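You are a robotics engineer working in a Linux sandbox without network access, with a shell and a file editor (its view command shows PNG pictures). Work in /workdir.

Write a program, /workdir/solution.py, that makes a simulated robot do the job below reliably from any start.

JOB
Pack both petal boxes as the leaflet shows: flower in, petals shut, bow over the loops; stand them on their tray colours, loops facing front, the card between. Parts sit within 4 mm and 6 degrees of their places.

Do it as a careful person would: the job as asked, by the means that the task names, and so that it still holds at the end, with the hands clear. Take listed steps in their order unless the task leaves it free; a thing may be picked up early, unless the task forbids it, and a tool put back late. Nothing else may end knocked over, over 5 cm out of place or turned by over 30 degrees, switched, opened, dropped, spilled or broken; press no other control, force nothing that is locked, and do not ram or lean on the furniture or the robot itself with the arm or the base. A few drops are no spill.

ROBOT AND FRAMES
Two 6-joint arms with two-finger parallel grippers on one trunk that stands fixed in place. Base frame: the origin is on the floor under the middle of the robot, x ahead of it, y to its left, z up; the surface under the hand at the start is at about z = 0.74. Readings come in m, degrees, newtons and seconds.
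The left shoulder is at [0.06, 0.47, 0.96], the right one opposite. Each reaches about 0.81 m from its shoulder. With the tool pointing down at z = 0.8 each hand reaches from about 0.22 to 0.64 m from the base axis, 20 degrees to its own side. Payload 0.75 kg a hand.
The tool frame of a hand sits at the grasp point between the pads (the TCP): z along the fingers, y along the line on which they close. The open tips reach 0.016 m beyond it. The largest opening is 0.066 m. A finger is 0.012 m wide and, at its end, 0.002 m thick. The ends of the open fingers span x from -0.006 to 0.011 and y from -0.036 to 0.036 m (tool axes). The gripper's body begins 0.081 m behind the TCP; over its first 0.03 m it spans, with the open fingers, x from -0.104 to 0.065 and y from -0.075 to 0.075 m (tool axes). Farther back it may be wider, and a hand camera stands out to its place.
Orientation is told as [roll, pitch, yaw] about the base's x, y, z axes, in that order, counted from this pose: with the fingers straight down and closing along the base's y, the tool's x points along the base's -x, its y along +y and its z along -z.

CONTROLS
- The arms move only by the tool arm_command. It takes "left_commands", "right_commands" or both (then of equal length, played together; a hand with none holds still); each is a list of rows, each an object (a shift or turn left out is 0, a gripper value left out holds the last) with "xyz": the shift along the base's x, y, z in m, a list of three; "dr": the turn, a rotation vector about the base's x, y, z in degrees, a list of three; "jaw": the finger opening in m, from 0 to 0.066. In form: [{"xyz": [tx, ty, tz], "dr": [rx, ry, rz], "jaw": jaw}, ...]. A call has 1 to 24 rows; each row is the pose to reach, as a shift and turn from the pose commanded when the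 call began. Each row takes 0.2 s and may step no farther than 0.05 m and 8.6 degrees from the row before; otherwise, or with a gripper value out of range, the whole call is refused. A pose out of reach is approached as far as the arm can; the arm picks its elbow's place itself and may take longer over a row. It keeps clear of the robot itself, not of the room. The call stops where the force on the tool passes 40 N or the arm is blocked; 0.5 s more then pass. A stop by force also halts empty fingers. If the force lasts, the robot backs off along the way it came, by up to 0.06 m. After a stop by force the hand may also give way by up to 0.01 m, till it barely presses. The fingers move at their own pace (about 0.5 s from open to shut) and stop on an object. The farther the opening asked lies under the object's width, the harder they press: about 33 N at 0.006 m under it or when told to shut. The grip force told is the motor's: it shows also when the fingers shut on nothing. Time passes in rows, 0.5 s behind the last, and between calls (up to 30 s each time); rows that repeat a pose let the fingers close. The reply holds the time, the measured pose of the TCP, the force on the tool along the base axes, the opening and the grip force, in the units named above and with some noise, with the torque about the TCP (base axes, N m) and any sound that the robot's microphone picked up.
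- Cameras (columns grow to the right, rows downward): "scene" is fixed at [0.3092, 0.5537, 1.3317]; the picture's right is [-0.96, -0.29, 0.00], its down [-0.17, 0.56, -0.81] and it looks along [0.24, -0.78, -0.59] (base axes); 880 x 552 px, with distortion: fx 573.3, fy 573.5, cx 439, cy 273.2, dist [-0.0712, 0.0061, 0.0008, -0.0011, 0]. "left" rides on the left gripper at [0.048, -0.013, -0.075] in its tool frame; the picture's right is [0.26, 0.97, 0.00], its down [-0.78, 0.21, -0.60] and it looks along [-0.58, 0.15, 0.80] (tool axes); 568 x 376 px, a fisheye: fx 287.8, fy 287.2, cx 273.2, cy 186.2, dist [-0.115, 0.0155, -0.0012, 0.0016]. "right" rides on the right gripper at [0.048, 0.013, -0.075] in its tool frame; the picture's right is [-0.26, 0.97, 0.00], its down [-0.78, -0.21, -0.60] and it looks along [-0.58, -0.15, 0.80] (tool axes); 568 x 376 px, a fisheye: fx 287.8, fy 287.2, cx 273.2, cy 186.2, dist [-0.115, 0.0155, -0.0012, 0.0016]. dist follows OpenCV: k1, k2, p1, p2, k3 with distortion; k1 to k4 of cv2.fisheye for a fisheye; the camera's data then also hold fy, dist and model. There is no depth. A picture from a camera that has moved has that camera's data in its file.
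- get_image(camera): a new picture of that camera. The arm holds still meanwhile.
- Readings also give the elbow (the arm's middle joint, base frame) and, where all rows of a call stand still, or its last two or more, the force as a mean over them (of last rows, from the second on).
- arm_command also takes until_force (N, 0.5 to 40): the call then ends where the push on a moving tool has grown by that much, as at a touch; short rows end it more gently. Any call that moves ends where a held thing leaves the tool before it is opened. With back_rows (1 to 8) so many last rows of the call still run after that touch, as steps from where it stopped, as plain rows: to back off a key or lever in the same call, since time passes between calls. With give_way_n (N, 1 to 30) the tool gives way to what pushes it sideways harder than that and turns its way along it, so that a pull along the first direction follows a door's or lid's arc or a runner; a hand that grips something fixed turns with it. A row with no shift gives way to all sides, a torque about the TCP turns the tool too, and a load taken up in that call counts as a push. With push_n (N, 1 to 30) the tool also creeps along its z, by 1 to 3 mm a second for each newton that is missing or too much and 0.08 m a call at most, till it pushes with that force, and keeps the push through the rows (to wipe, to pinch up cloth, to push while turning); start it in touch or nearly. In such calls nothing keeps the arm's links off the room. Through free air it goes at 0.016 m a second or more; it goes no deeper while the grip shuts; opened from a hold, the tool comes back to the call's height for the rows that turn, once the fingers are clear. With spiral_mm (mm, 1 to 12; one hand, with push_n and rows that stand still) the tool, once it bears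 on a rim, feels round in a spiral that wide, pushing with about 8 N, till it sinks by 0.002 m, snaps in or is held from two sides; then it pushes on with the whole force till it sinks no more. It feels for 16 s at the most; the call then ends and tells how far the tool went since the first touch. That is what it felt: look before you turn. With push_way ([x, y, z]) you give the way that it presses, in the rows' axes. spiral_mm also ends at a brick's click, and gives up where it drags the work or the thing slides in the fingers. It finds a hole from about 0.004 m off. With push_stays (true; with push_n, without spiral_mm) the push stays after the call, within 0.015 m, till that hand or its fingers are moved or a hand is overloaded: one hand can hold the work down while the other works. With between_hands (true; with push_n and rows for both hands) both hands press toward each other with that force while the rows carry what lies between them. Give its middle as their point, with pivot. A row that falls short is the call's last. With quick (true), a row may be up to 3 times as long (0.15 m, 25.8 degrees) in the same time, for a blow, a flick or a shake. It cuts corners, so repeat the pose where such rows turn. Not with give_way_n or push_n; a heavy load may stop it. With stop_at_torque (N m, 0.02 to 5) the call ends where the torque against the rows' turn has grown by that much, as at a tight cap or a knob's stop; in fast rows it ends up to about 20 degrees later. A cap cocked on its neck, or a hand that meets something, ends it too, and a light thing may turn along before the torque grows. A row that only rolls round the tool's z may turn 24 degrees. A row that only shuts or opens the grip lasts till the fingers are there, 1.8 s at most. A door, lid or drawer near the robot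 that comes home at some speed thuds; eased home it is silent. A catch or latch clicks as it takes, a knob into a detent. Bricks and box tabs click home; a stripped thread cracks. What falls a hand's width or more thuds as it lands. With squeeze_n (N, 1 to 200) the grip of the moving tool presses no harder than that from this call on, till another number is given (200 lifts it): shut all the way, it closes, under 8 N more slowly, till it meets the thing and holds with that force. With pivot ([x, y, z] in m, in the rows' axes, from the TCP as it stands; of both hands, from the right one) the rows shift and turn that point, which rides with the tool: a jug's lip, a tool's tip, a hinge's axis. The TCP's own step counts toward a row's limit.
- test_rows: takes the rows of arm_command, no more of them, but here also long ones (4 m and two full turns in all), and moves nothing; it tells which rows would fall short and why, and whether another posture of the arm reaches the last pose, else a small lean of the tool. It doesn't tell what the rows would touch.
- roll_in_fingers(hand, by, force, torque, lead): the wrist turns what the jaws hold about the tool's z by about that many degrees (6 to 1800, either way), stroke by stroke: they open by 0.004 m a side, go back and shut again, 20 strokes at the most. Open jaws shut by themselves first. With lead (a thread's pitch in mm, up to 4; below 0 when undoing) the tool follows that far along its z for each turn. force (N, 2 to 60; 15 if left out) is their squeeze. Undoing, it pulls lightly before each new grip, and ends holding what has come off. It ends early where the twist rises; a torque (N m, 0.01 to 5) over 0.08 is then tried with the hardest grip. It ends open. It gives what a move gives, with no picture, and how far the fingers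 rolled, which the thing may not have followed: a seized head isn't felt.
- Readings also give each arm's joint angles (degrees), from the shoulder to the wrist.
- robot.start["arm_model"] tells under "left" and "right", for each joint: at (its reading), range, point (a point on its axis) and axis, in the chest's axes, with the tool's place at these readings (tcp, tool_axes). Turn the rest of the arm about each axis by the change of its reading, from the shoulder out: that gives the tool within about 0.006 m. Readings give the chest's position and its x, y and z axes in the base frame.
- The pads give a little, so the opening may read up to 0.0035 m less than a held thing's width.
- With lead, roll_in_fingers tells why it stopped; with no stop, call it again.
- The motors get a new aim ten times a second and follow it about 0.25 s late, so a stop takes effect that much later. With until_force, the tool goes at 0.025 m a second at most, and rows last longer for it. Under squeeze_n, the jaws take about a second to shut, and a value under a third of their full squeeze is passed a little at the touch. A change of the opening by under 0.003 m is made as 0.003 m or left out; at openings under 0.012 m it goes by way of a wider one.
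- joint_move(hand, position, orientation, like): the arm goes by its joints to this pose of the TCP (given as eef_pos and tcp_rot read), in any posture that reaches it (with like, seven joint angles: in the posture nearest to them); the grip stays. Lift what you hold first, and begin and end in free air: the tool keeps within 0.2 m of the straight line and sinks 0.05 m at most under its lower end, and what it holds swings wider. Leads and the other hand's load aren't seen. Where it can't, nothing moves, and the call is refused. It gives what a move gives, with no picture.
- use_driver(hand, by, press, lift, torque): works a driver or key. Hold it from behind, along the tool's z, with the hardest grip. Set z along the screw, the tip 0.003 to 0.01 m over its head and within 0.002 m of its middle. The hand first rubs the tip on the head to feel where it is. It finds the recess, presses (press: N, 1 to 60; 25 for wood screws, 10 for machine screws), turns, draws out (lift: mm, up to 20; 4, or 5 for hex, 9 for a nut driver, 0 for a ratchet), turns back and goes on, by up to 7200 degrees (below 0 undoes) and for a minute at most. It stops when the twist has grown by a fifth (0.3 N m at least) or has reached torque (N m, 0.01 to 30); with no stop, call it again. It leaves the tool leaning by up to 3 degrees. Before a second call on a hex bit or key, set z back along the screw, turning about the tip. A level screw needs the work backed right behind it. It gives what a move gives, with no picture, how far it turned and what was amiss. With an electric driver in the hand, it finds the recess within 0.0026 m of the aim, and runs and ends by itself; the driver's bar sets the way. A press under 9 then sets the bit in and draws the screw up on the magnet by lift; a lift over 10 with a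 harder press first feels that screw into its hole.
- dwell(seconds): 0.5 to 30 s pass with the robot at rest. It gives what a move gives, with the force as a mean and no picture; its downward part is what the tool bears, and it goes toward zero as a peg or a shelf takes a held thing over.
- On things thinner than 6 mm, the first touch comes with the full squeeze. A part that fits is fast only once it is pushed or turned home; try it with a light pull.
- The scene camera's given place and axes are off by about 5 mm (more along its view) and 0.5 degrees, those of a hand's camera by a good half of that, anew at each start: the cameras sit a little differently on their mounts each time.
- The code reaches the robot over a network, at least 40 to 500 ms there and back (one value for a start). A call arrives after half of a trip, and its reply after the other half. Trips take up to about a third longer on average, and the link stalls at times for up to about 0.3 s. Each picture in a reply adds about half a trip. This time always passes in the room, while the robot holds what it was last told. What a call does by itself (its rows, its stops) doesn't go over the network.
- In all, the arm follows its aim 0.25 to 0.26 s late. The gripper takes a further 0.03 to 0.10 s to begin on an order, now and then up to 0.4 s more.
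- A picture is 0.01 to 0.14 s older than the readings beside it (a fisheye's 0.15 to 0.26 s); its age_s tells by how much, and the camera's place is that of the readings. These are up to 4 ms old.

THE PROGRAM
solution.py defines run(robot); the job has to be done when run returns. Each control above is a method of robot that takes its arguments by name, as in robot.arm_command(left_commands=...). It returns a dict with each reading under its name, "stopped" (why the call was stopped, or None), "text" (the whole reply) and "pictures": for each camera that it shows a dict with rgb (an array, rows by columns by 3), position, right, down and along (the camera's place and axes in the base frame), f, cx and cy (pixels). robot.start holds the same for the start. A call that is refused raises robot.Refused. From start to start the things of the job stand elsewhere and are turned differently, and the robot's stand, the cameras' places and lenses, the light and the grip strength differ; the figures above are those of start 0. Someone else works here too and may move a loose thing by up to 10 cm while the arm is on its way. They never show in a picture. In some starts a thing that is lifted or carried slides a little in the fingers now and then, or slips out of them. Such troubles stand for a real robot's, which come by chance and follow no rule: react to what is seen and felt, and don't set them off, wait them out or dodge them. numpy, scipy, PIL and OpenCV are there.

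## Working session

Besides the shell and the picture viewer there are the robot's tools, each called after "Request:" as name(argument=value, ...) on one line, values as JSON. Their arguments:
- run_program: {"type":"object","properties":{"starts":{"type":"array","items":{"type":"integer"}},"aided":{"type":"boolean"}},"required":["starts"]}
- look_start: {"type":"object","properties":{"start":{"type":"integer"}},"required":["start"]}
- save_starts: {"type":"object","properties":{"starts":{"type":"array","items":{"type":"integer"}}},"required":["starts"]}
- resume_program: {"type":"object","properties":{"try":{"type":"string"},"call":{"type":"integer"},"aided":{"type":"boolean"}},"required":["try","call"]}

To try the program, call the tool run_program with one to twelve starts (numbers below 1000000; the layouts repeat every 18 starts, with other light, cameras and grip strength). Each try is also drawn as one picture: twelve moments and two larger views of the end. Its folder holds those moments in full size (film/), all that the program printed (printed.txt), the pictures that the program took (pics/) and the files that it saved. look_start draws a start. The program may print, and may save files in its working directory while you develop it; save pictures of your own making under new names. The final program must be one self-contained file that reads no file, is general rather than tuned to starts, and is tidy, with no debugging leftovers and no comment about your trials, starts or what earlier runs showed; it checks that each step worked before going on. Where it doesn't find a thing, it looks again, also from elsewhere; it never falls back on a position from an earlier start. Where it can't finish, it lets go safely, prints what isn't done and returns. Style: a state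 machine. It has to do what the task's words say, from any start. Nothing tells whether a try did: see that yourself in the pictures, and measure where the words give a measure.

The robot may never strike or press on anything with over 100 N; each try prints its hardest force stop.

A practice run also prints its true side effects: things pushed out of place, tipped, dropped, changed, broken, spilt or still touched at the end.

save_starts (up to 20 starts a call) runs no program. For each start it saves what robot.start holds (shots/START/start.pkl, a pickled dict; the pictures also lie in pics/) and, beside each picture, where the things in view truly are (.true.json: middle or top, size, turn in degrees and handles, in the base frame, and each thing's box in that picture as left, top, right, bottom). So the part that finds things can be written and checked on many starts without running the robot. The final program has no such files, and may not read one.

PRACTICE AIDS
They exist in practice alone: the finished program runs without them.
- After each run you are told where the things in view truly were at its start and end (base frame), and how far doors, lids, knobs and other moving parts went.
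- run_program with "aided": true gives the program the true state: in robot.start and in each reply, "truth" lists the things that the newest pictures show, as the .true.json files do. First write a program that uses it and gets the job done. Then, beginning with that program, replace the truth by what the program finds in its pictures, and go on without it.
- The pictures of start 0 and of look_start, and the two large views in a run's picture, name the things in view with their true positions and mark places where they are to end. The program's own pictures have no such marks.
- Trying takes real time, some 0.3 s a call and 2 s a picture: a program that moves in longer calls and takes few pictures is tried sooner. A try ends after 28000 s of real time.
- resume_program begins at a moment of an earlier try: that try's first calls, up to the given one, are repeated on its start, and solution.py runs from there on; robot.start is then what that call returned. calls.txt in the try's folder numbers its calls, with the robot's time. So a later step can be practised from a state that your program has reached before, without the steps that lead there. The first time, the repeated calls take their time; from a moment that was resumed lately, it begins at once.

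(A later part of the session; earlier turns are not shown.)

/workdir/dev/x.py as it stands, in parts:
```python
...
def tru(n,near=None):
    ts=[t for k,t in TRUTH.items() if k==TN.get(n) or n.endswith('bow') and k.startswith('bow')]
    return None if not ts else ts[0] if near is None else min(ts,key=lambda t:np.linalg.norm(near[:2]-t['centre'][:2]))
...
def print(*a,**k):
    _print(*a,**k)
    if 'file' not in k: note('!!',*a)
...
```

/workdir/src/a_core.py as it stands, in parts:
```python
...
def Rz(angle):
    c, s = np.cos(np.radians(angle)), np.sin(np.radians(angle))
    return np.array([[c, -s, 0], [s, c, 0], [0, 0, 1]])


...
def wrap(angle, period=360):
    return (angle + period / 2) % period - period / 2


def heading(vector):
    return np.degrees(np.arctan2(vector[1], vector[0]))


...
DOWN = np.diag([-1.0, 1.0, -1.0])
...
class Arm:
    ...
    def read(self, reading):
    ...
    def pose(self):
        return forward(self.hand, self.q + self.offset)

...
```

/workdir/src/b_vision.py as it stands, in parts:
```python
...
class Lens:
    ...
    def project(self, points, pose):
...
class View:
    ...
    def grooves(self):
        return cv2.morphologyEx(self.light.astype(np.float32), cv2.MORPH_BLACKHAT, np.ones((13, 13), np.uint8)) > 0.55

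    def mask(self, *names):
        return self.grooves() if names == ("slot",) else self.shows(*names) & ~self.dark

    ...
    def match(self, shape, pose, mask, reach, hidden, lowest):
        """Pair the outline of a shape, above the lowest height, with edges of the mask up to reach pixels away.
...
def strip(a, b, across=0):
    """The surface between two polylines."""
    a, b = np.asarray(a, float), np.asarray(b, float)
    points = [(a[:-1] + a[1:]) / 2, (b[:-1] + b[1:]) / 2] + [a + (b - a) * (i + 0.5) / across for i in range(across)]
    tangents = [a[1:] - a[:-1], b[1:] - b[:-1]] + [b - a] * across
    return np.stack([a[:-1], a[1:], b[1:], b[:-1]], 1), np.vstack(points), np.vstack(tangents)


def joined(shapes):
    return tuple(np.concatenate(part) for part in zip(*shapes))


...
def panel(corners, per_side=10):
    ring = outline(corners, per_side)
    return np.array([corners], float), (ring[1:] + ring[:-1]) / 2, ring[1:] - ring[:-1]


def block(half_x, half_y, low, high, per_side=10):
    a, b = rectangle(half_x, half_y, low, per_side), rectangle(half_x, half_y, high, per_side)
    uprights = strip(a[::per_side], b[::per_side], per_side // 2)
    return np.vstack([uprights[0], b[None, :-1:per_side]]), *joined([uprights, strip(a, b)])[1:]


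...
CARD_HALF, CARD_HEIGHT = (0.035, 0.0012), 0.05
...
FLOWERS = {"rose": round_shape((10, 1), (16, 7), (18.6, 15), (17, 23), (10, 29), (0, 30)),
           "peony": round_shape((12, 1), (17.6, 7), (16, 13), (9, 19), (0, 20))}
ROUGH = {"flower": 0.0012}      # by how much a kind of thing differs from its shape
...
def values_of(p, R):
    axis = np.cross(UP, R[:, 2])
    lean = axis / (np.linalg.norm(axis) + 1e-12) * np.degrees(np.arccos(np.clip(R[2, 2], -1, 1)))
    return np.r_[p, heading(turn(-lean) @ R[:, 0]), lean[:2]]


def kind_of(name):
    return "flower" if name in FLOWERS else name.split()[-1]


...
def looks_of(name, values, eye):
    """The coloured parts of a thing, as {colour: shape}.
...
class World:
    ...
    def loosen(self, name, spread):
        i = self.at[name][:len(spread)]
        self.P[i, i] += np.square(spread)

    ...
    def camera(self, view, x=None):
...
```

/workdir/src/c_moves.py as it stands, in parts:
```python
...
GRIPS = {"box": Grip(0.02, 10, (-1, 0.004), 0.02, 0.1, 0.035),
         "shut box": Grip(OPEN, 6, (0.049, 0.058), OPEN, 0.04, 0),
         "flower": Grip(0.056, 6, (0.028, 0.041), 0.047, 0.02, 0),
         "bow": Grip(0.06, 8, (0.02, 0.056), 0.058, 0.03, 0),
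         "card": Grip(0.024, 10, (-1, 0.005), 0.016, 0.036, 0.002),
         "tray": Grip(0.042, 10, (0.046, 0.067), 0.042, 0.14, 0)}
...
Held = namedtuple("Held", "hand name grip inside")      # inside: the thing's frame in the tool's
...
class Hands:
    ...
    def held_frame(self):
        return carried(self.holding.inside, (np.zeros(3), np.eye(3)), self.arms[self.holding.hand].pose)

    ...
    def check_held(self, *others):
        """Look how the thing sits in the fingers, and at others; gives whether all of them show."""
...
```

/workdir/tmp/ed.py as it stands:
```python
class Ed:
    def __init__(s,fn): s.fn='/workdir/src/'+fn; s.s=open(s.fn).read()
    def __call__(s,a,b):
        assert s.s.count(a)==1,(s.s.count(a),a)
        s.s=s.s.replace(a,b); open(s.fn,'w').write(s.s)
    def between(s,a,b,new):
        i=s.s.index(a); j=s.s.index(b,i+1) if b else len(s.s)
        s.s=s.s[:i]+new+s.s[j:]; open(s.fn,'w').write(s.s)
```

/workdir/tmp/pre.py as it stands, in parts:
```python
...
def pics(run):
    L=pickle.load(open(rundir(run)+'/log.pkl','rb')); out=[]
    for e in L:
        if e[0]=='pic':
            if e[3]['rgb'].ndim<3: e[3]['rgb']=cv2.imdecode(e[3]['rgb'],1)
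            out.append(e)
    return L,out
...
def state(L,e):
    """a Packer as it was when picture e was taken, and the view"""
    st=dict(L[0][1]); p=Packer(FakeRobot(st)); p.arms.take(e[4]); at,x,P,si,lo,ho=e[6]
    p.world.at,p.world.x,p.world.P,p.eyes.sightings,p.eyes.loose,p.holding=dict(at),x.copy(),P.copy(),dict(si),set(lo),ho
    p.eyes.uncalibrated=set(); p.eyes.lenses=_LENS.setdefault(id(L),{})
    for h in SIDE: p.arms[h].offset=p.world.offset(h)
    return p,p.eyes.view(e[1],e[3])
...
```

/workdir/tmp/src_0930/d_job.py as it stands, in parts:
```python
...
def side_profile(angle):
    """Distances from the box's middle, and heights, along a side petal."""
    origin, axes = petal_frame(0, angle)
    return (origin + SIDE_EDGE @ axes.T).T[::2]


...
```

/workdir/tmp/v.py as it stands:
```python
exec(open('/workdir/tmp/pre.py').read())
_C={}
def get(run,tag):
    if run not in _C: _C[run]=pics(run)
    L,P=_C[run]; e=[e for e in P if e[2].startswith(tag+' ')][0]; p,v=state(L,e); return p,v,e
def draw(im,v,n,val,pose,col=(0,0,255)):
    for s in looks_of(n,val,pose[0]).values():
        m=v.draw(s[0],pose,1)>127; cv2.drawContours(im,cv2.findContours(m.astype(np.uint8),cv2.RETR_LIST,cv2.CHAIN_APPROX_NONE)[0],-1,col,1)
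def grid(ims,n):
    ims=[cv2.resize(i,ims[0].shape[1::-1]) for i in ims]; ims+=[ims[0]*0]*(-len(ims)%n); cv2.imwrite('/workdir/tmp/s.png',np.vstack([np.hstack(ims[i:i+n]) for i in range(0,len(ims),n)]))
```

```bash
cd /workdir; cat > tmp/held.py <<'E'
exec(open('/workdir/tmp/v.py').read())
import os
def cases(kinds):
    for d in sorted(glob.glob('/workdir/runs/04[2-9]_*'))+sorted(glob.glob('/workdir/runs/05*')):
        r='%d:%s'%(int(os.path.basename(d)[:3]),d.split('start')[-1])
        try: L,P=pics(r)
        except Exception: continue
        for e in P:
            if len(e)>6 and e[6][5] and kind_of(e[6][5][1]) in kinds and 'check_held' in e[2] and e[5]: yield r,L,e
def one(L,e):
    p,v=state(L,e); p.holding=Held(p.holding[0],p.holding[1],GRIPS['card'],p.holding[3]); n=p.holding.name; k=kind_of(n); p.eyes.view=lambda h:v
    T=e[5]; hf=p.held_frame()
    host='tray' if k=='card' else min(('green box','pink box'),key=lambda b:np.linalg.norm(p.world[b][:2]-hf[0][:2]))
    if k=='card': p.eyes.loose.discard('tray')
    if k=='flower': p.world.loosen(host,[0.001,0.001,0.0005,1,0.5,0.5,4,4,4,4])
    F=[]; f0=p.world.fit
    def f1(*a): F.append(f0(*a)); return F[-1]
    p.world.fit=f1
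    ok=p.check_held(*([] if k=='box' else [host])); q,R=p.held_frame(); t=tru(T,n,q); th=tru(T,host,q)
    if k=='box': th=tru(T,'tray',q); host='tray'
    c=q+R[:,2]*{'card':0.025,'bow':0.006,'box':0,'flower':0.015 if n=='rose' else 0.0107}[k]
    err=((c-p.world[host][:3]*[1,1,0])-(np.array(t['centre'])-np.array(th['centre'])*[1,1,0]))*1e3
    tool=p.arms[p.holding.hand].pose[1]; A=Rz(heading(tool[:,1])+90)
    return ok,err@A,np.degrees(np.arccos(R[2,2])),t['tilt'],wrap(heading(R[:,0])-p.world[host][3]-t['yaw']+th['yaw'],90),[int(f.fitting*100) for f in F],int(F[-1].in_sight*100),p,v
if __name__=='__main__':
    for r,L,e in cases(sys.argv[1].split(',')):
        o=one(L,e); print(r,e[2].split()[0],e[6][5][1][:6],o[0],np.round(o[1],1),'tilt %.1f/%d yaw %.1f'%o[2:5],o[5],o[6])
E
python3 tmp/held.py card,bow
```

```text
Traceback (most recent call last):
  File "/workdir/tmp/held.py", line 27, in <module>
    o=one(L,e); print(r,e[2].split()[0],e[6][5][1][:6],o[0],np.round(o[1],1),'tilt %.1f/%d yaw %.1f'%o[2:5],o[5],o[6])
  File "/workdir/tmp/held.py", line 11, in one
    p,v=state(L,e); p.holding=Held(p.holding[0],p.holding[1],GRIPS['card'],p.holding[3]); n=p.holding.name; k=kind_of(n); p.eyes.view=lambda h:v
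                                                                           ~~~~~~~~~^^^
IndexError: tuple index out of range
```

```bash
cd /workdir; sed -i "s/p.holding\[3\]); n=/p.holding[-1]); n=/" tmp/held.py; python3 tmp/held.py card,bow
```

```text
43:108 c421 second True [1.7 0.3 2.2] tilt 0.7/0 yaw 0.5 [93, 94] 75
43:108 c441 first  True [ 0.7 -0.4  1.2] tilt 1.6/0 yaw 0.5 [86, 94] 76
43:108 c464 first  True [0.4 2.6 2. ] tilt 0.6/5 yaw 3.7 [73, 98] 72
43:109 c756 second True [1.4 0.6 3.3] tilt 0.8/1 yaw -1.7 [66, 96] 79
43:109 c774 first  True [ 1.  -0.5  0.4] tilt 1.3/0 yaw 1.1 [90, 90] 72
43:111 c328 second True [0.3 0.4 2.7] tilt 1.1/0 yaw -0.2 [82, 94] 79
43:111 c348 first  True [ 1.6 -0.3  0.1] tilt 1.8/0 yaw 0.5 [85, 94] 78
43:111 c414 card True [-1.3 -0.8  1. ] tilt 1.5/0 yaw 0.1 [92, 85] 47
48:111 c424 card True [-1.5 -0.3  1.1] tilt 0.6/0 yaw -0.9 [94, 75] 47
49:113 c231 first  True [ 3.  -0.3  0.3] tilt 1.6/0 yaw -0.3 [88, 97] 72
49:114 c205 second True [0.5 0.4 1.6] tilt 1.3/1 yaw -1.3 [84, 96] 72
49:114 c225 first  True [1.1 0.2 0.8] tilt 3.2/3 yaw 1.1 [96, 90] 79
49:114 c295 card True [-0.  -0.9  9.1] tilt 4.1/4 yaw 0.5 [77, 75] 47
49:114 c297 card True [-1.  -0.9  9.5] tilt 4.3/4 yaw 0.5 [66, 78] 47
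49:114 c299 card True [-1.5 -1.3  9.3] tilt 4.0/4 yaw 0.7 [88, 82] 49
49:114 c308 card True [ 0.2 -1.7  8.9] tilt 3.8/4 yaw 0.9 [69, 75] 47
49:114 c336 card True [-0.7  0.4  2. ] tilt 0.8/1 yaw 0.8 [75, 100] 46
49:114 c338 card True [-0.9  0.7  2.1] tilt 1.4/1 yaw 0.4 [81, 100] 46
49:114 c347 card False [ 2.8 -2.3  2.1] tilt 0.4/5 yaw 1.1 [8, 95] 40
49:114 c349 card False [ 2.5 -2.7  1.6] tilt 1.1/5 yaw 0.6 [3, 60] 46
49:115 c176 second True [0.5 0.2 1.5] tilt 1.3/0 yaw -0.1 [100, 93] 78
49:115 c196 first  True [0.9 0.1 0.6] tilt 1.7/0 yaw 0.3 [93, 91] 75
49:115 c266 card True [-1.2 -0.2  0. ] tilt 1.3/0 yaw 0.5 [89, 85] 47
49:115 c268 card True [-0.9 -1.4  1.3] tilt 1.4/0 yaw -0.0 [68, 85] 47
49:115 c270 card True [-1.7  0.2  1.1] tilt 1.3/0 yaw 0.5 [92, 86] 48
49:115 c272 card True [-1.1 -1.   0.1] tilt 1.6/0 yaw 0.0 [77, 85] 47
49:115 c300 card True [-0.7 -0.9  5. ] tilt 2.1/1 yaw 0.8 [94, 79] 49
49:115 c302 card True [-1.3 -0.8  5.2] tilt 1.5/1 yaw 0.3 [74, 89] 47
49:115 c304 card True [-2.   0.1  5. ] tilt 1.4/1 yaw 0.8 [97, 85] 47
49:115 c306 card True [-1.5 -1.   6. ] tilt 1.1/1 yaw 1.0 [83, 86] 49
49:116 c267 second True [0.  1.  1.6] tilt 0.8/0 yaw 0.0 [91, 94] 76
49:116 c287 first  True [ 1.7 -0.1  1. ] tilt 0.8/0 yaw 1.0 [89, 90] 76
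49:116 c357 card True [-1.8 -1.3  0.9] tilt 0.5/1 yaw 0.6 [82, 88] 59
49:116 c359 card True [-2.6 -1.1  1. ] tilt 2.1/0 yaw 0.1 [69, 85] 57
49:116 c361 card True [-3.4 -2.4 -0.3] tilt 0.8/1 yaw 0.8 [94, 88] 57
49:116 c370 card True [-2.7 -2.4  1.3] tilt 1.0/7 yaw 0.7 [71, 85] 57
49:122 c325 first  True [ 3.2 -0.2  1.2] tilt 1.7/0 yaw -1.0 [93, 95] 80
```

```bash
cd /workdir; cat > tmp/a1.py <<'E'
exec(open('/workdir/tmp/held.py').read().split("if __name__")[0])
ims=[]
for r,c in (('49:114','c295'),('49:115','c300'),('49:116','c361'),('49:114','c336')):
    L,P=pics(r); e=[e for e in P if e[2].startswith(c+' ')][0]; o=one(L,e); p,v=o[-2:]
    ins=p.holding.inside; val=np.r_[values_of(DOWN@ins[0],DOWN@ins[1]),0]; pose=p.world.camera(v); print(val[:3]*1e3,val[3:],p.world[p.holding.hand+' mount'][:3]*1e3,v.width)
    k=7; x0,y0=205,15; im=cv2.resize(e[3]['rgb'][y0:y0+140,x0:x0+80,::-1],None,fx=k,fy=k,interpolation=cv2.INTER_CUBIC)
    sh=looks_of('card',val,pose[0])['grey']; idx,edge,n,a,b=v.match(sh,pose,v.mask('grey'),4,v.dark,-9)
    f=lambda u:tuple(np.round((u-[x0,y0]+0.5)*k).astype(int).tolist())
    for u in v.lens.project(sh[1],pose): cv2.circle(im,f(u),1,(0,0,255),-1)
    for u in edge: cv2.circle(im,f(u),2,(255,0,0),-1)
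    ims.append(im[:,:470])
grid(ims,4)
E
python3 tmp/a1.py
```

```text
[-10.2   -0.08 -48.03] [0.   0.02 9.09 0.  ] [ 1.4   2.95 -2.49] 0.0003
[-11.65  -0.11 -48.85] [-0.06 -0.11 11.91  0.  ] [ 0.57  0.99 -3.21] 0.0005
[ -9.7   -0.2  -48.72] [-179.97   -0.26    9.02    0.  ] [ 5.65 -0.83 -5.32] 0.0003
[ 14.35  -0.11 -49.36] [-179.89   -0.21  -31.04    0.  ] [ 1.41  3.01 -2.49] 0.0003
```

View /workdir/tmp/s.png

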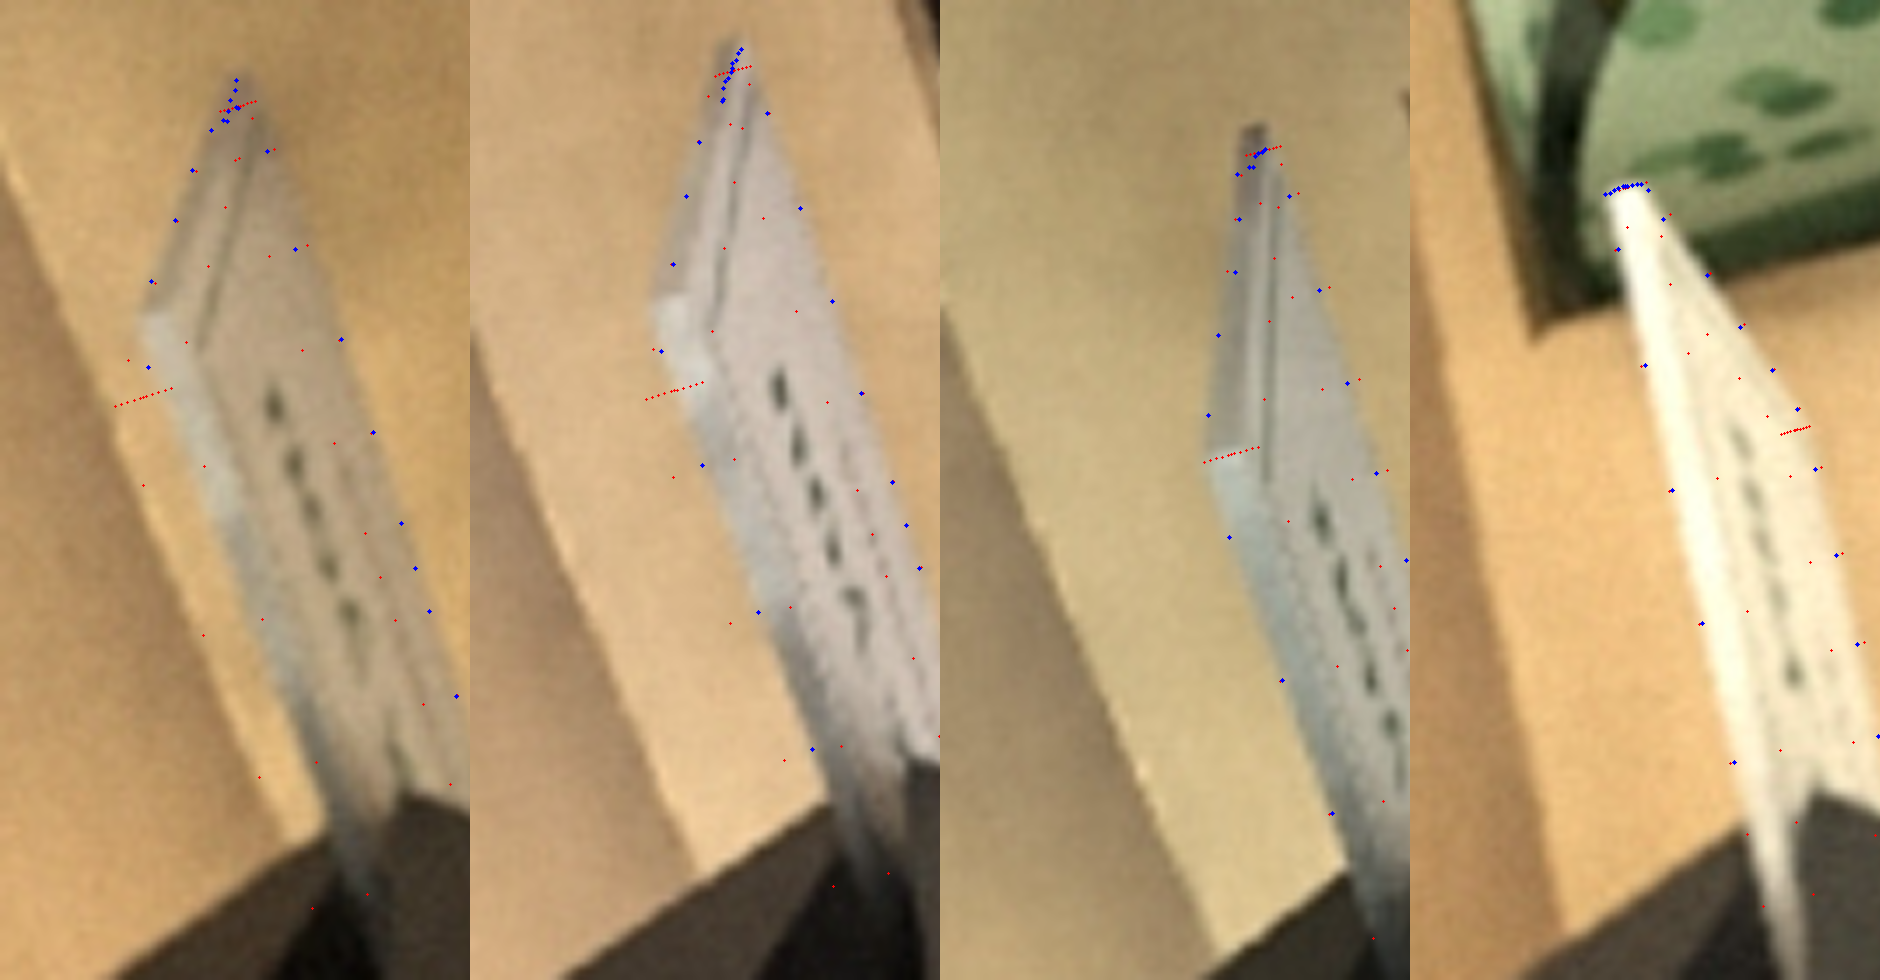

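```bash
cd /workdir; cat > tmp/e1.py <<'E'
exec(open('/workdir/tmp/ed.py').read())
e=Ed('b_vision.py')
e('''def hollow(x, half''','''def card_shape(sunk):
    """As much of the card as stands above this height."""
    corners = np.array([[0.035, 0, sunk], [0.035, 0, 0.05], [-0.035, 0, 0.05], [-0.035, 0, sunk], [0.035, 0, sunk]])
    front, back = corners + [0, 0.0006, 0], corners - [0, 0.0006, 0]
    return joined([panel(front[:4], 24), panel(back[:4], 24), strip(front, back, 3)])


def hollow(x, half''')
e('''CARD_HALF, CARD_HEIGHT = (0.035, 0.0012), 0.05
''','')
e('''block(*CARD_HALF, values[6], CARD_HEIGHT)''','card_shape(values[6])')
E
python3 tmp/e1.py; grep -n "CARD_H" src/*.py; python3 tmp/held.py card; python3 tmp/a1.py
```

```text
43:111 c414 card True [-1.1 -0.8  2.6] tilt 1.1/0 yaw 0.1 [92, 96] 50
48:111 c424 card True [-0.9 -0.3  2.9] tilt 0.6/0 yaw -0.8 [94, 96] 50
49:114 c295 card True [ 1.3 -0.9  5.1] tilt 4.4/4 yaw 0.5 [77, 87] 52
49:114 c297 card True [ 1.2 -0.8  5.5] tilt 4.6/4 yaw 0.5 [66, 91] 53
49:114 c299 card True [ 0.6 -1.2  5.4] tilt 4.6/4 yaw 0.7 [88, 89] 53
49:114 c308 card True [ 2.3 -1.6  4.6] tilt 3.9/4 yaw 0.8 [69, 85] 53
49:114 c336 card True [-0.4  0.4  3.4] tilt 0.3/1 yaw 0.5 [75, 100] 47
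49:114 c338 card True [-0.5  0.8  3.6] tilt 0.1/1 yaw 0.1 [81, 98] 48
49:114 c347 card False [ 4.2 -2.3  3.4] tilt 3.2/5 yaw 0.9 [8, 97] 44
49:114 c349 card False [ 5.2 -2.7  3.6] tilt 3.8/5 yaw 0.5 [3, 100] 44
49:115 c266 card True [-1.3 -0.3  1.5] tilt 2.1/0 yaw 0.7 [89, 98] 51
49:115 c268 card True [-1.  -1.4  2.8] tilt 1.5/0 yaw 0.1 [68, 98] 50
49:115 c270 card True [-1.8  0.2  2.7] tilt 2.4/0 yaw 0.7 [92, 100] 50
49:115 c272 card True [-1.3 -1.   2. ] tilt 2.4/0 yaw 0.2 [77, 98] 50
49:115 c300 card True [-0.  -1.1  3.4] tilt 0.8/1 yaw 0.9 [94, 98] 52
49:115 c302 card True [-0.7 -1.   3.5] tilt 0.7/1 yaw 0.3 [74, 98] 51
49:115 c304 card True [-1.9 -0.1  3.2] tilt 1.1/1 yaw 0.9 [97, 98] 51
49:115 c306 card True [-0.9 -1.3  4. ] tilt 0.9/1 yaw 1.0 [83, 96] 53
49:116 c357 card True [-1.  -1.3  2.3] tilt 1.4/1 yaw 0.8 [82, 96] 55
49:116 c359 card True [-2.1 -1.1  2.7] tilt 2.8/0 yaw 0.2 [69, 96] 54
49:116 c361 card True [-2.7 -2.3  1.5] tilt 1.4/1 yaw 1.0 [94, 100] 53
49:116 c370 card True [-2.2 -2.5  2. ] tilt 3.4/7 yaw 0.9 [71, 96] 55
[-11.87   0.04 -51.8 ] [-0.01 -0.19  8.43  0.  ] [ 1.4   2.95 -2.49] 0.0003
[-11.36   0.16 -50.58] [-0.02  0.06  9.07  0.  ] [ 0.57  0.99 -3.21] 0.0005
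[ -9.83  -0.11 -46.8 ] [-179.8     0.03    8.4     0.  ] [ 5.65 -0.83 -5.32] 0.0003
[ 13.     0.03 -48.48] [179.91   0.11 -30.06   0.  ] [ 1.41  3.01 -2.49] 0.0003
```

```bash
cd /workdir; cat > tmp/e1.py <<'E'
exec(open('/workdir/tmp/ed.py').read())
e=Ed('b_vision.py')
e('''            edges, normals = (np''','''            shares = {colour: pair[3] / max(pair[4], 1) for colour, pair in pairs.items()}
            pairs = {colour: pair for colour, pair in pairs.items() if shares[colour] >= 0.6 * max(shares.values())}
            edges, normals = (np''')
e('''max(pair[3] / max(pair[4], 1) for pair in pairs.values()), float''','''max(shares.values()), float''')
e('corners + [0, 0.0006, 0], corners - [0, 0.0006, 0]','corners + [0, 0.00075, 0], corners - [0, 0.00075, 0]')
E
python3 tmp/e1.py;  python3 tmp/held.py card; cat > tmp/a1.py <<'E'
exec(open('/workdir/tmp/held.py').read().split("if __name__")[0])
ims=[]
for r,c in (('49:114','c297'),('49:115','c268'),('49:116','c359'),('49:116','c361'),('49:114','c347')):
    L,P=pics(r); e=[e for e in P if e[2].startswith(c+' ')][0]; o=one(L,e); p,v=o[-2:]; v.in_hand=False
    val=p.world['tray']; pose=p.world.camera(v); sh=looks_of('tray',val,pose[0])['slot']; uv=v.lens.project(sh[1],pose)
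    k=5; x0,y0=np.maximum(0,(uv.mean(0)-[36,80]).astype(int)); im=cv2.resize(e[3]['rgb'][y0:y0+160,x0:x0+72,::-1],None,fx=k,fy=k,interpolation=cv2.INTER_CUBIC)
    idx,edge,n,a,b=v.match(sh,pose,v.mask('slot'),4,v.dark&~v.grooves(),-9)
    f=lambda u:tuple(np.round((u-[x0,y0]+0.5)*k).astype(int).tolist())
    for u in uv: cv2.circle(im,f(u),1,(0,0,255),-1)
    for u in edge: cv2.circle(im,f(u),1,(255,255,0),-1)
    ims.append(im)
grid(ims,5)
E
python3 tmp/a1.py
```

```text
43:111 c414 card True [-1.6 -0.7  2.1] tilt 0.8/0 yaw 0.1 [97, 96] 50
48:111 c424 card True [-1.2 -0.2  2.7] tilt 1.4/0 yaw -0.8 [97, 98] 50
49:114 c295 card True [ 1.1 -0.8  4.8] tilt 4.6/4 yaw 0.5 [96, 87] 52
49:114 c297 card True [ 0.9 -0.7  5.2] tilt 4.8/4 yaw 0.5 [100, 91] 53
49:114 c299 card True [ 0.5 -1.1  5. ] tilt 4.7/4 yaw 0.7 [91, 91] 53
49:114 c308 card True [ 1.8 -1.5  4.5] tilt 4.1/4 yaw 0.8 [95, 86] 53
49:114 c336 card True [-0.7  0.4  2.8] tilt 0.5/1 yaw 0.5 [100, 100] 48
49:114 c338 card True [-0.8  0.8  3. ] tilt 0.1/1 yaw 0.2 [95, 100] 48
49:114 c347 card False [ 3.9 -2.3  2.8] tilt 3.4/5 yaw 1.0 [11, 100] 45
49:114 c349 card False [ 5.1 -2.7  3. ] tilt 3.8/5 yaw 0.5 [3, 100] 44
49:115 c266 card True [-1.6 -0.2  1.1] tilt 2.4/0 yaw 0.7 [97, 98] 50
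49:115 c268 card True [-1.1 -1.3  2.5] tilt 2.2/0 yaw 0.1 [100, 98] 50
49:115 c270 card True [-2.2  0.2  2.4] tilt 2.6/0 yaw 0.7 [97, 98] 50
49:115 c272 card True [-1.6 -1.   1.5] tilt 3.0/0 yaw 0.2 [100, 98] 50
49:115 c300 card True [-0.5 -1.1  3. ] tilt 0.7/1 yaw 0.9 [100, 98] 51
49:115 c302 card True [-1.1 -0.9  3.1] tilt 1.0/1 yaw 0.3 [100, 98] 51
49:115 c304 card True [-2.1 -0.1  2.9] tilt 1.8/1 yaw 0.9 [97, 98] 51
49:115 c306 card True [-0.9 -1.2  3.7] tilt 1.4/1 yaw 1.0 [100, 98] 51
49:116 c357 card True [-1.3 -1.2  1.7] tilt 0.9/1 yaw 0.7 [97, 95] 55
49:116 c359 card True [-2.3 -1.   2.3] tilt 2.9/0 yaw 0.2 [100, 95] 54
49:116 c361 card True [-2.9 -2.3  1.2] tilt 1.2/1 yaw 0.9 [97, 100] 53
49:116 c370 card True [-2.8 -2.4  2. ] tilt 3.1/7 yaw 0.9 [94, 96] 54
```

View /workdir/tmp/s.png

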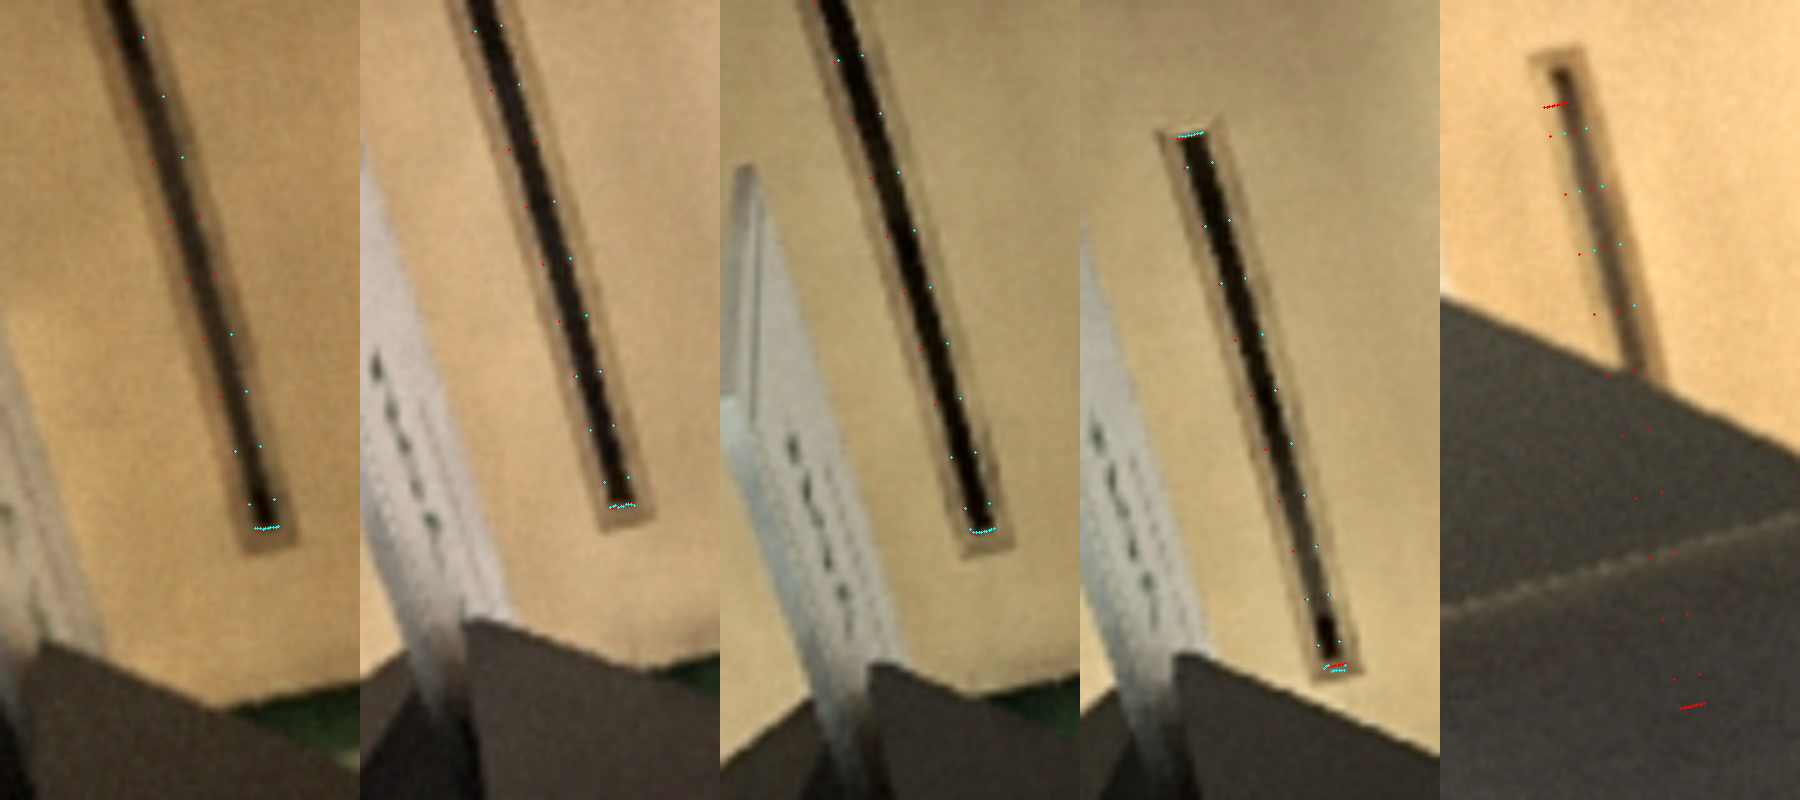

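```bash
cd /workdir; cat > tmp/a1.py <<'E'
exec(open('/workdir/tmp/held.py').read().split("if __name__")[0])
for r,L,e in cases(['card']):
    o=one(L,e); p,v=o[-2:]; q,R=p.held_frame(); t=tru(e[5],'card',q); th=tru(e[5],'tray',q); A=Rz(heading(p.arms[p.holding.hand].pose[1][:,1])+90)
    if t['tilt']<2: print(r,e[2][:4],'bottom',np.round((q-t['centre']+[0,0,0.025])*1e3@A,1),'tray',np.round((p.world['tray'][:3]-th['centre']+[0,0,0.009])*1e3@A,1),'rel',np.round((q-t['centre']-p.world['tray'][:3]+th['centre'])[:2]*1e3@A[:2,:2],1),'lean',np.round(np.degrees(R[:,2]@A)[:2],1),t['tilt'])
E
python3 tmp/a1.py
```

```text
43:111 c414 bottom [0.2 0.1 2.1] tray [ 2.2  0.8 -0. ] rel [-1.9 -0.7] lean [ 0.8 -0. ] 0
48:111 c424 bottom [-0.2  0.3  2.7] tray [ 1.5  0.3 -0. ] rel [-1.7 -0. ] lean [ 1.3 -0.4] 0
49:114 c336 bottom [-2.9  0.   2.8] tray [-2.3 -0.3  0. ] rel [-0.5  0.3] lean [-0.5  0.1] 1
49:114 c338 bottom [-3.   0.5  3. ] tray [-2.2 -0.3  0. ] rel [-0.8  0.8] lean [-0.1 -0.1] 1
49:115 c266 bottom [-2.5  0.7  1.1] tray [0.1 0.9 0. ] rel [-2.6 -0.2] lean [ 2.4 -0.2] 0
49:115 c268 bottom [-2.  -0.4  2.5] tray [-0.   0.8  0. ] rel [-2.  -1.2] lean [ 2.1 -0.3] 0
49:115 c270 bottom [-3.6  1.2  2.4] tray [-0.2  0.9  0. ] rel [-3.3  0.3] lean [ 2.6 -0.2] 0
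49:115 c272 bottom [-2.9 -0.   1.6] tray [0.  0.8 0. ] rel [-2.9 -0.9] lean [ 3.  -0.2] 0
49:115 c300 bottom [-1.  -0.7  3. ] tray [-0.2  0.4 -0. ] rel [-0.8 -1.1] lean [0.7 0.1] 1
49:115 c302 bottom [-1.8 -0.5  3.1] tray [-0.3  0.4 -0. ] rel [-1.6 -0.8] lean [ 1.  -0.2] 1
49:115 c304 bottom [-2.9  0.4  2.9] tray [-0.   0.4 -0. ] rel [-2.9  0. ] lean [ 1.8 -0.2] 1
49:115 c306 bottom [-1.8 -0.8  3.7] tray [-0.3  0.4 -0. ] rel [-1.5 -1.2] lean [ 1.4 -0.1] 1
49:116 c357 bottom [-1.4 -0.1  1.8] tray [ 0.3  1.  -0. ] rel [-1.7 -1.2] lean [ 0.9 -0.1] 1
49:116 c359 bottom [-2.7 -0.2  2.4] tray [ 0.9  0.8 -0. ] rel [-3.6 -1. ] lean [ 2.9 -0. ] 0
49:116 c361 bottom [-1.7 -0.9  1.2] tray [1.7 1.4 0. ] rel [-3.4 -2.3] lean [1.2 0. ] 1
```

```bash
cd /workdir; cat > tmp/a1.py <<'E'
exec(open('/workdir/tmp/held.py').read().split("if __name__")[0])
C=[c for c in cases(['card']) if tru(c[2][5],'card',np.zeros(3))['tilt']<5]
def mk(h,tips):
    def card_shape(sunk):
        corners = np.array([[0.035, 0, sunk], [0.035, 0, 0.05], [-0.035, 0, 0.05], [-0.035, 0, sunk], [0.035, 0, sunk]])
        front, back = corners + [0, h, 0], corners - [0, h, 0]
        rim=strip(front, back, tips)
        return joined([panel(front[:4], 24), panel(back[:4], 24), rim])
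    return card_shape
for h,tips in ((0.0002,0),(0.0004,0),(0.0006,0),(0.0008,0),(0.0004,3)):
    card_shape=mk(h,tips); E=[]
    for r,L,e in C:
        o=one(L,e); p,v=o[-2:]; q,R=p.held_frame(); t=tru(e[5],'card',q); th=tru(e[5],'tray',q); A=Rz(heading(p.arms[p.holding.hand].pose[1][:,1])+90)
        E.append(np.r_[(q-t['centre']+[0,0,0.025]-(p.world['tray'][:3]-th['centre']+[0,0,0.009]))*1e3@A,np.degrees(R[:,2]@A)[0],o[5][-1],t['tilt']])
    E=np.array(E); m=E[:,5]<2; print(h,tips,'mean',E[m,:5].mean(0),'sd',E[m,:5].std(0),'slid',E[~m,:4].mean(0))
E
python3 tmp/a1.py
```

```text
0.0002 0 mean [-0.37 -1.07  2.76  0.62 98.4 ] sd [1.08 0.82 1.75 1.21 2.24] slid [1.97 0.27 5.75 0.21]
0.0004 0 mean [-1.13 -0.86  3.36  1.01 97.93] sd [1.04 0.8  0.79 1.02 2.84] slid [1.35 0.56 5.64 0.8 ]
0.0006 0 mean [-1.65 -0.71  2.85  1.28 98.33] sd [0.99 0.79 0.76 1.05 2.55] slid [1.07 0.72 5.15 0.8 ]
0.0008 0 mean [-2.24 -0.55  2.35  1.58 99.47] sd [1.06 0.77 0.74 1.14 1.54] slid [0.5  0.9  4.86 1.27]
0.0004 3 mean [-1.26 -0.88  3.32  1.06 97.  ] sd [0.97 0.8  0.76 0.72 3.74] slid [1.33 0.56 5.62 0.74]
```

```bash
cd /workdir; cat > tmp/a1.py <<'E'
exec(open('/workdir/tmp/held.py').read().split("if __name__")[0])
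C=[c for c in cases(['bow']) if c[0] not in('49:113','49:122')]
B0=BOW
for k,dz in ((1,0),(1.015,0),(1.03,0)):
    BOW=tuple(a*k for a in B0); E=np.array([np.r_[o[1],o[2]-o[3],o[5][-1]] for o in (one(L,e) for r,L,e in C)]); print(k,E.mean(0),E.std(0))
C=list(cases(['flower']))
for rough in (0.0006,0.0012,0.002):
    ROUGH['flower']=rough
    for n in FLOWERS:
        O=[(r,one(L,e)) for r,L,e in C if e[6][5][1]==n and r not in('49:113','49:122')]; E=np.array([np.r_[o[1],o[0],o[5][-1],o[6]] for r,o in O]); print(rough,n,len(E),E.mean(0),E.std(0)[:3],E.min(0)[4:])
        if rough==0.0012: print([(r,o[0],o[5],o[6]) for r,o in [(r,one(L,e)) for r,L,e in C if e[6][5][1]==n and r in('49:113','49:122')]])
E
python3 tmp/a1.py
```

```text
1 [ 0.91  0.35  1.47  0.54 93.38] [0.55 0.75 0.87 1.53 2.43]
1.015 [ 0.36  0.34  0.3   0.22 92.08] [0.56 0.75 0.91 1.55 2.62]
1.03 [-0.16  0.36 -0.81 -0.02 92.15] [0.57 0.75 0.93 1.32 2.71]
0.0006 rose 8 [-0.94 -0.46 -1.12  1.   88.5  84.25] [0.64 0.57 0.75] [81. 75.]
0.0006 peony 7 [ 1.08  0.67  1.81  1.   78.   90.43] [0.6  0.76 0.79] [70. 80.]
0.0012 rose 8 [-0.52 -0.26 -0.33  1.   91.62 83.25] [0.76 0.55 0.66] [85. 75.]
[('49:113', True, [98, 95], 80), ('49:113', True, [95, 95], 85), ('49:122', True, [99, 95], 85), ('49:122', True, [99, 95], 85), ('49:122', True, [96, 92], 86)]
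0.0012 peony 7 [ 0.82  0.64  1.68  1.   90.43 92.71] [0.59 0.7  0.58] [84. 84.]
[('49:113', True, [97, 86], 88), ('49:113', True, [92, 91], 88), ('49:113', True, [96, 84], 100), ('49:122', True, [90, 88], 96), ('49:122', True, [88, 86], 84), ('49:122', True, [81, 90], 84), ('49:122', True, [74, 81], 84), ('49:122', True, [76, 88], 89)]
0.002 rose 8 [-0.19 -0.15  0.3   1.   93.   82.25] [0.81 0.55 0.7 ] [85. 75.]
0.002 peony 7 [ 0.82  0.58  1.89  1.   92.71 93.14] [0.63 0.71 0.47] [88. 84.]
```

```bash
cd /workdir; for s in 113 114 115 116 122; do grep -B3 '== call.*SINK .* ->' runs/049_start$s/notes.txt | grep 'box: fit' | tail -n +1 | awk '{print}' | sed 's/sight.*sur//' | cut -c1-175 | grep -v ' 7[0-9]\.[0-9] *[67][0-9]'; done; python3 -c "
exec(open('/workdir/tmp/v.py').read())
print([(a,round(side_profile(a)[0,-1]*1e3,1)) for a in (16,18,20,22,24,26)])"
```

```text
  c116 l green box: fit 99  5 [334.4  89.  748.1 -90.5  -0.   -0.2   8.1   5.9  16.6  27.1] true [329  88 747] yaw -91.0 tilt 0.0 [7.2, 5.0, 16.2, 26.6]
  c202 r pink box: fit 92  2 [331.4 -90.  748.9  89.4  -0.2  -0.1  11.1  24.   20.3  17. ] true [326 -90 749] yaw -91.0 tilt 0.0 [19.7, 15.6, 10.2, 23.3]
  c207 r pink box: fit 95  2 [332.2 -89.9 747.9  89.   -0.   -0.3   8.4  21.   13.5  10.5] true [327 -90 746] yaw -91.0 tilt 0.0 [13.6, 9.6, 7.4, 20.4]
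  c126 l green box: fit 100  2 [333.8  88.3 758.2 -90.4   0.4   0.3  64.5  67.9  65.8  69.1] true [332  91 756] yaw -90.0 tilt 0.0 [64.5, 67.4, 64.3, 67.9]
  c131 l green box: fit 93  2 [333.3  87.9 747.8 -90.1  -0.1   0.1   8.   18.6  15.6  12.4] true [331  90 746] yaw -89.0 tilt 0.0 [5.1, 17.9, 15.9, 12.4]
  c173 r pink box: fit 93  6 [334.  -92.1 749.   90.    0.1  -0.2  13.3  33.3  21.3   9. ] true [335 -89 749] yaw -89.0 tilt 0.0 [20.6, 7.2, 12.8, 33.1]
  c178 r pink box: fit 96  6 [334.5 -92.  747.4  89.9  -0.2  -0.4   7.5  25.9  14.1   4.4] true [335 -89 746] yaw -89.0 tilt 0.0 [13.7, 3.7, 7.4, 25.6]
  c111 l green box: fit 88  3 [334.5  88.1 747.4 -90.8   0.1  -0.1   7.1  22.5  17.9  12. ] true [334  87 747] yaw -91.0 tilt 0.0 [5.8, 21.4, 18.1, 11.6]
  c149 r pink box: fit 90  5 [333.6 -91.8 749.   88.9  -1.1  -0.1  10.3  24.5  26.2   8.6] true [333 -92 749] yaw 89.0 tilt 4.0 [8.3, 24.1, 27.6, 7.2]
  c150 l green box: fit 93  4 [354.3  85.2 747.8 -96.4   0.   -0.1   8.3  24.8  14.6   5.5] true [352  86 746] yaw -96.0 tilt 0.0 [6.4, 24.2, 14.7, 5.3]
  c188 r pink box: fit 94  4 [337.1 -93.5 748.7  84.2  -0.1   0.1  11.   28.9  19.3  10.1] true [338 -92 749] yaw 84.0 tilt 0.0 [10.5, 29.0, 19.0, 9.0]
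  c145 l green box: fit 99  3 [337.   90.4 759.6 -90.2  -0.5  -0.1  68.9  61.7  68.8  72.4] true [336  88 756] yaw -91.0 tilt 0.0 [64.1, 61.4, 65.7, 71.7]
  c150 l green box: fit 95  4 [337.1  90.6 748.2 -90.7   0.2  -0.2   8.2   5.6  14.8  25.5] true [336  88 746] yaw -91.0 tilt 0.0 [6.8, 4.5, 14.3, 24.9]
  c276 r pink box: fit 86  7 [333.  -91.7 759.8  89.2   0.8   0.1  68.8  69.8  65.5  68.7] true [331 -92 756] yaw 89.0 tilt 0.0 [63.9, 55.0, 64.5, 70.1]
  c281 r pink box: fit 95  2 [333.7 -91.3 748.6  89.6  -0.5  -0.2  11.   21.7  19.8  19. ] true [332 -91 749] yaw 89.0 tilt 0.0 [10.2, 20.7, 18.9, 17.5]
  c286 r pink box: fit 95  2 [333.8 -91.5 747.8  89.   -0.1  -0.1   8.1  19.6  13.9  12.5] true [333 -91 746] yaw 89.0 tilt 0.0 [7.0, 18.9, 14.1, 11.3]
[(16, np.float64(26.2)), (18, np.float64(28.1)), (20, np.float64(30.0)), (22, np.float64(31.9)), (24, np.float64(33.8)), (26, np.float64(35.7))]
```

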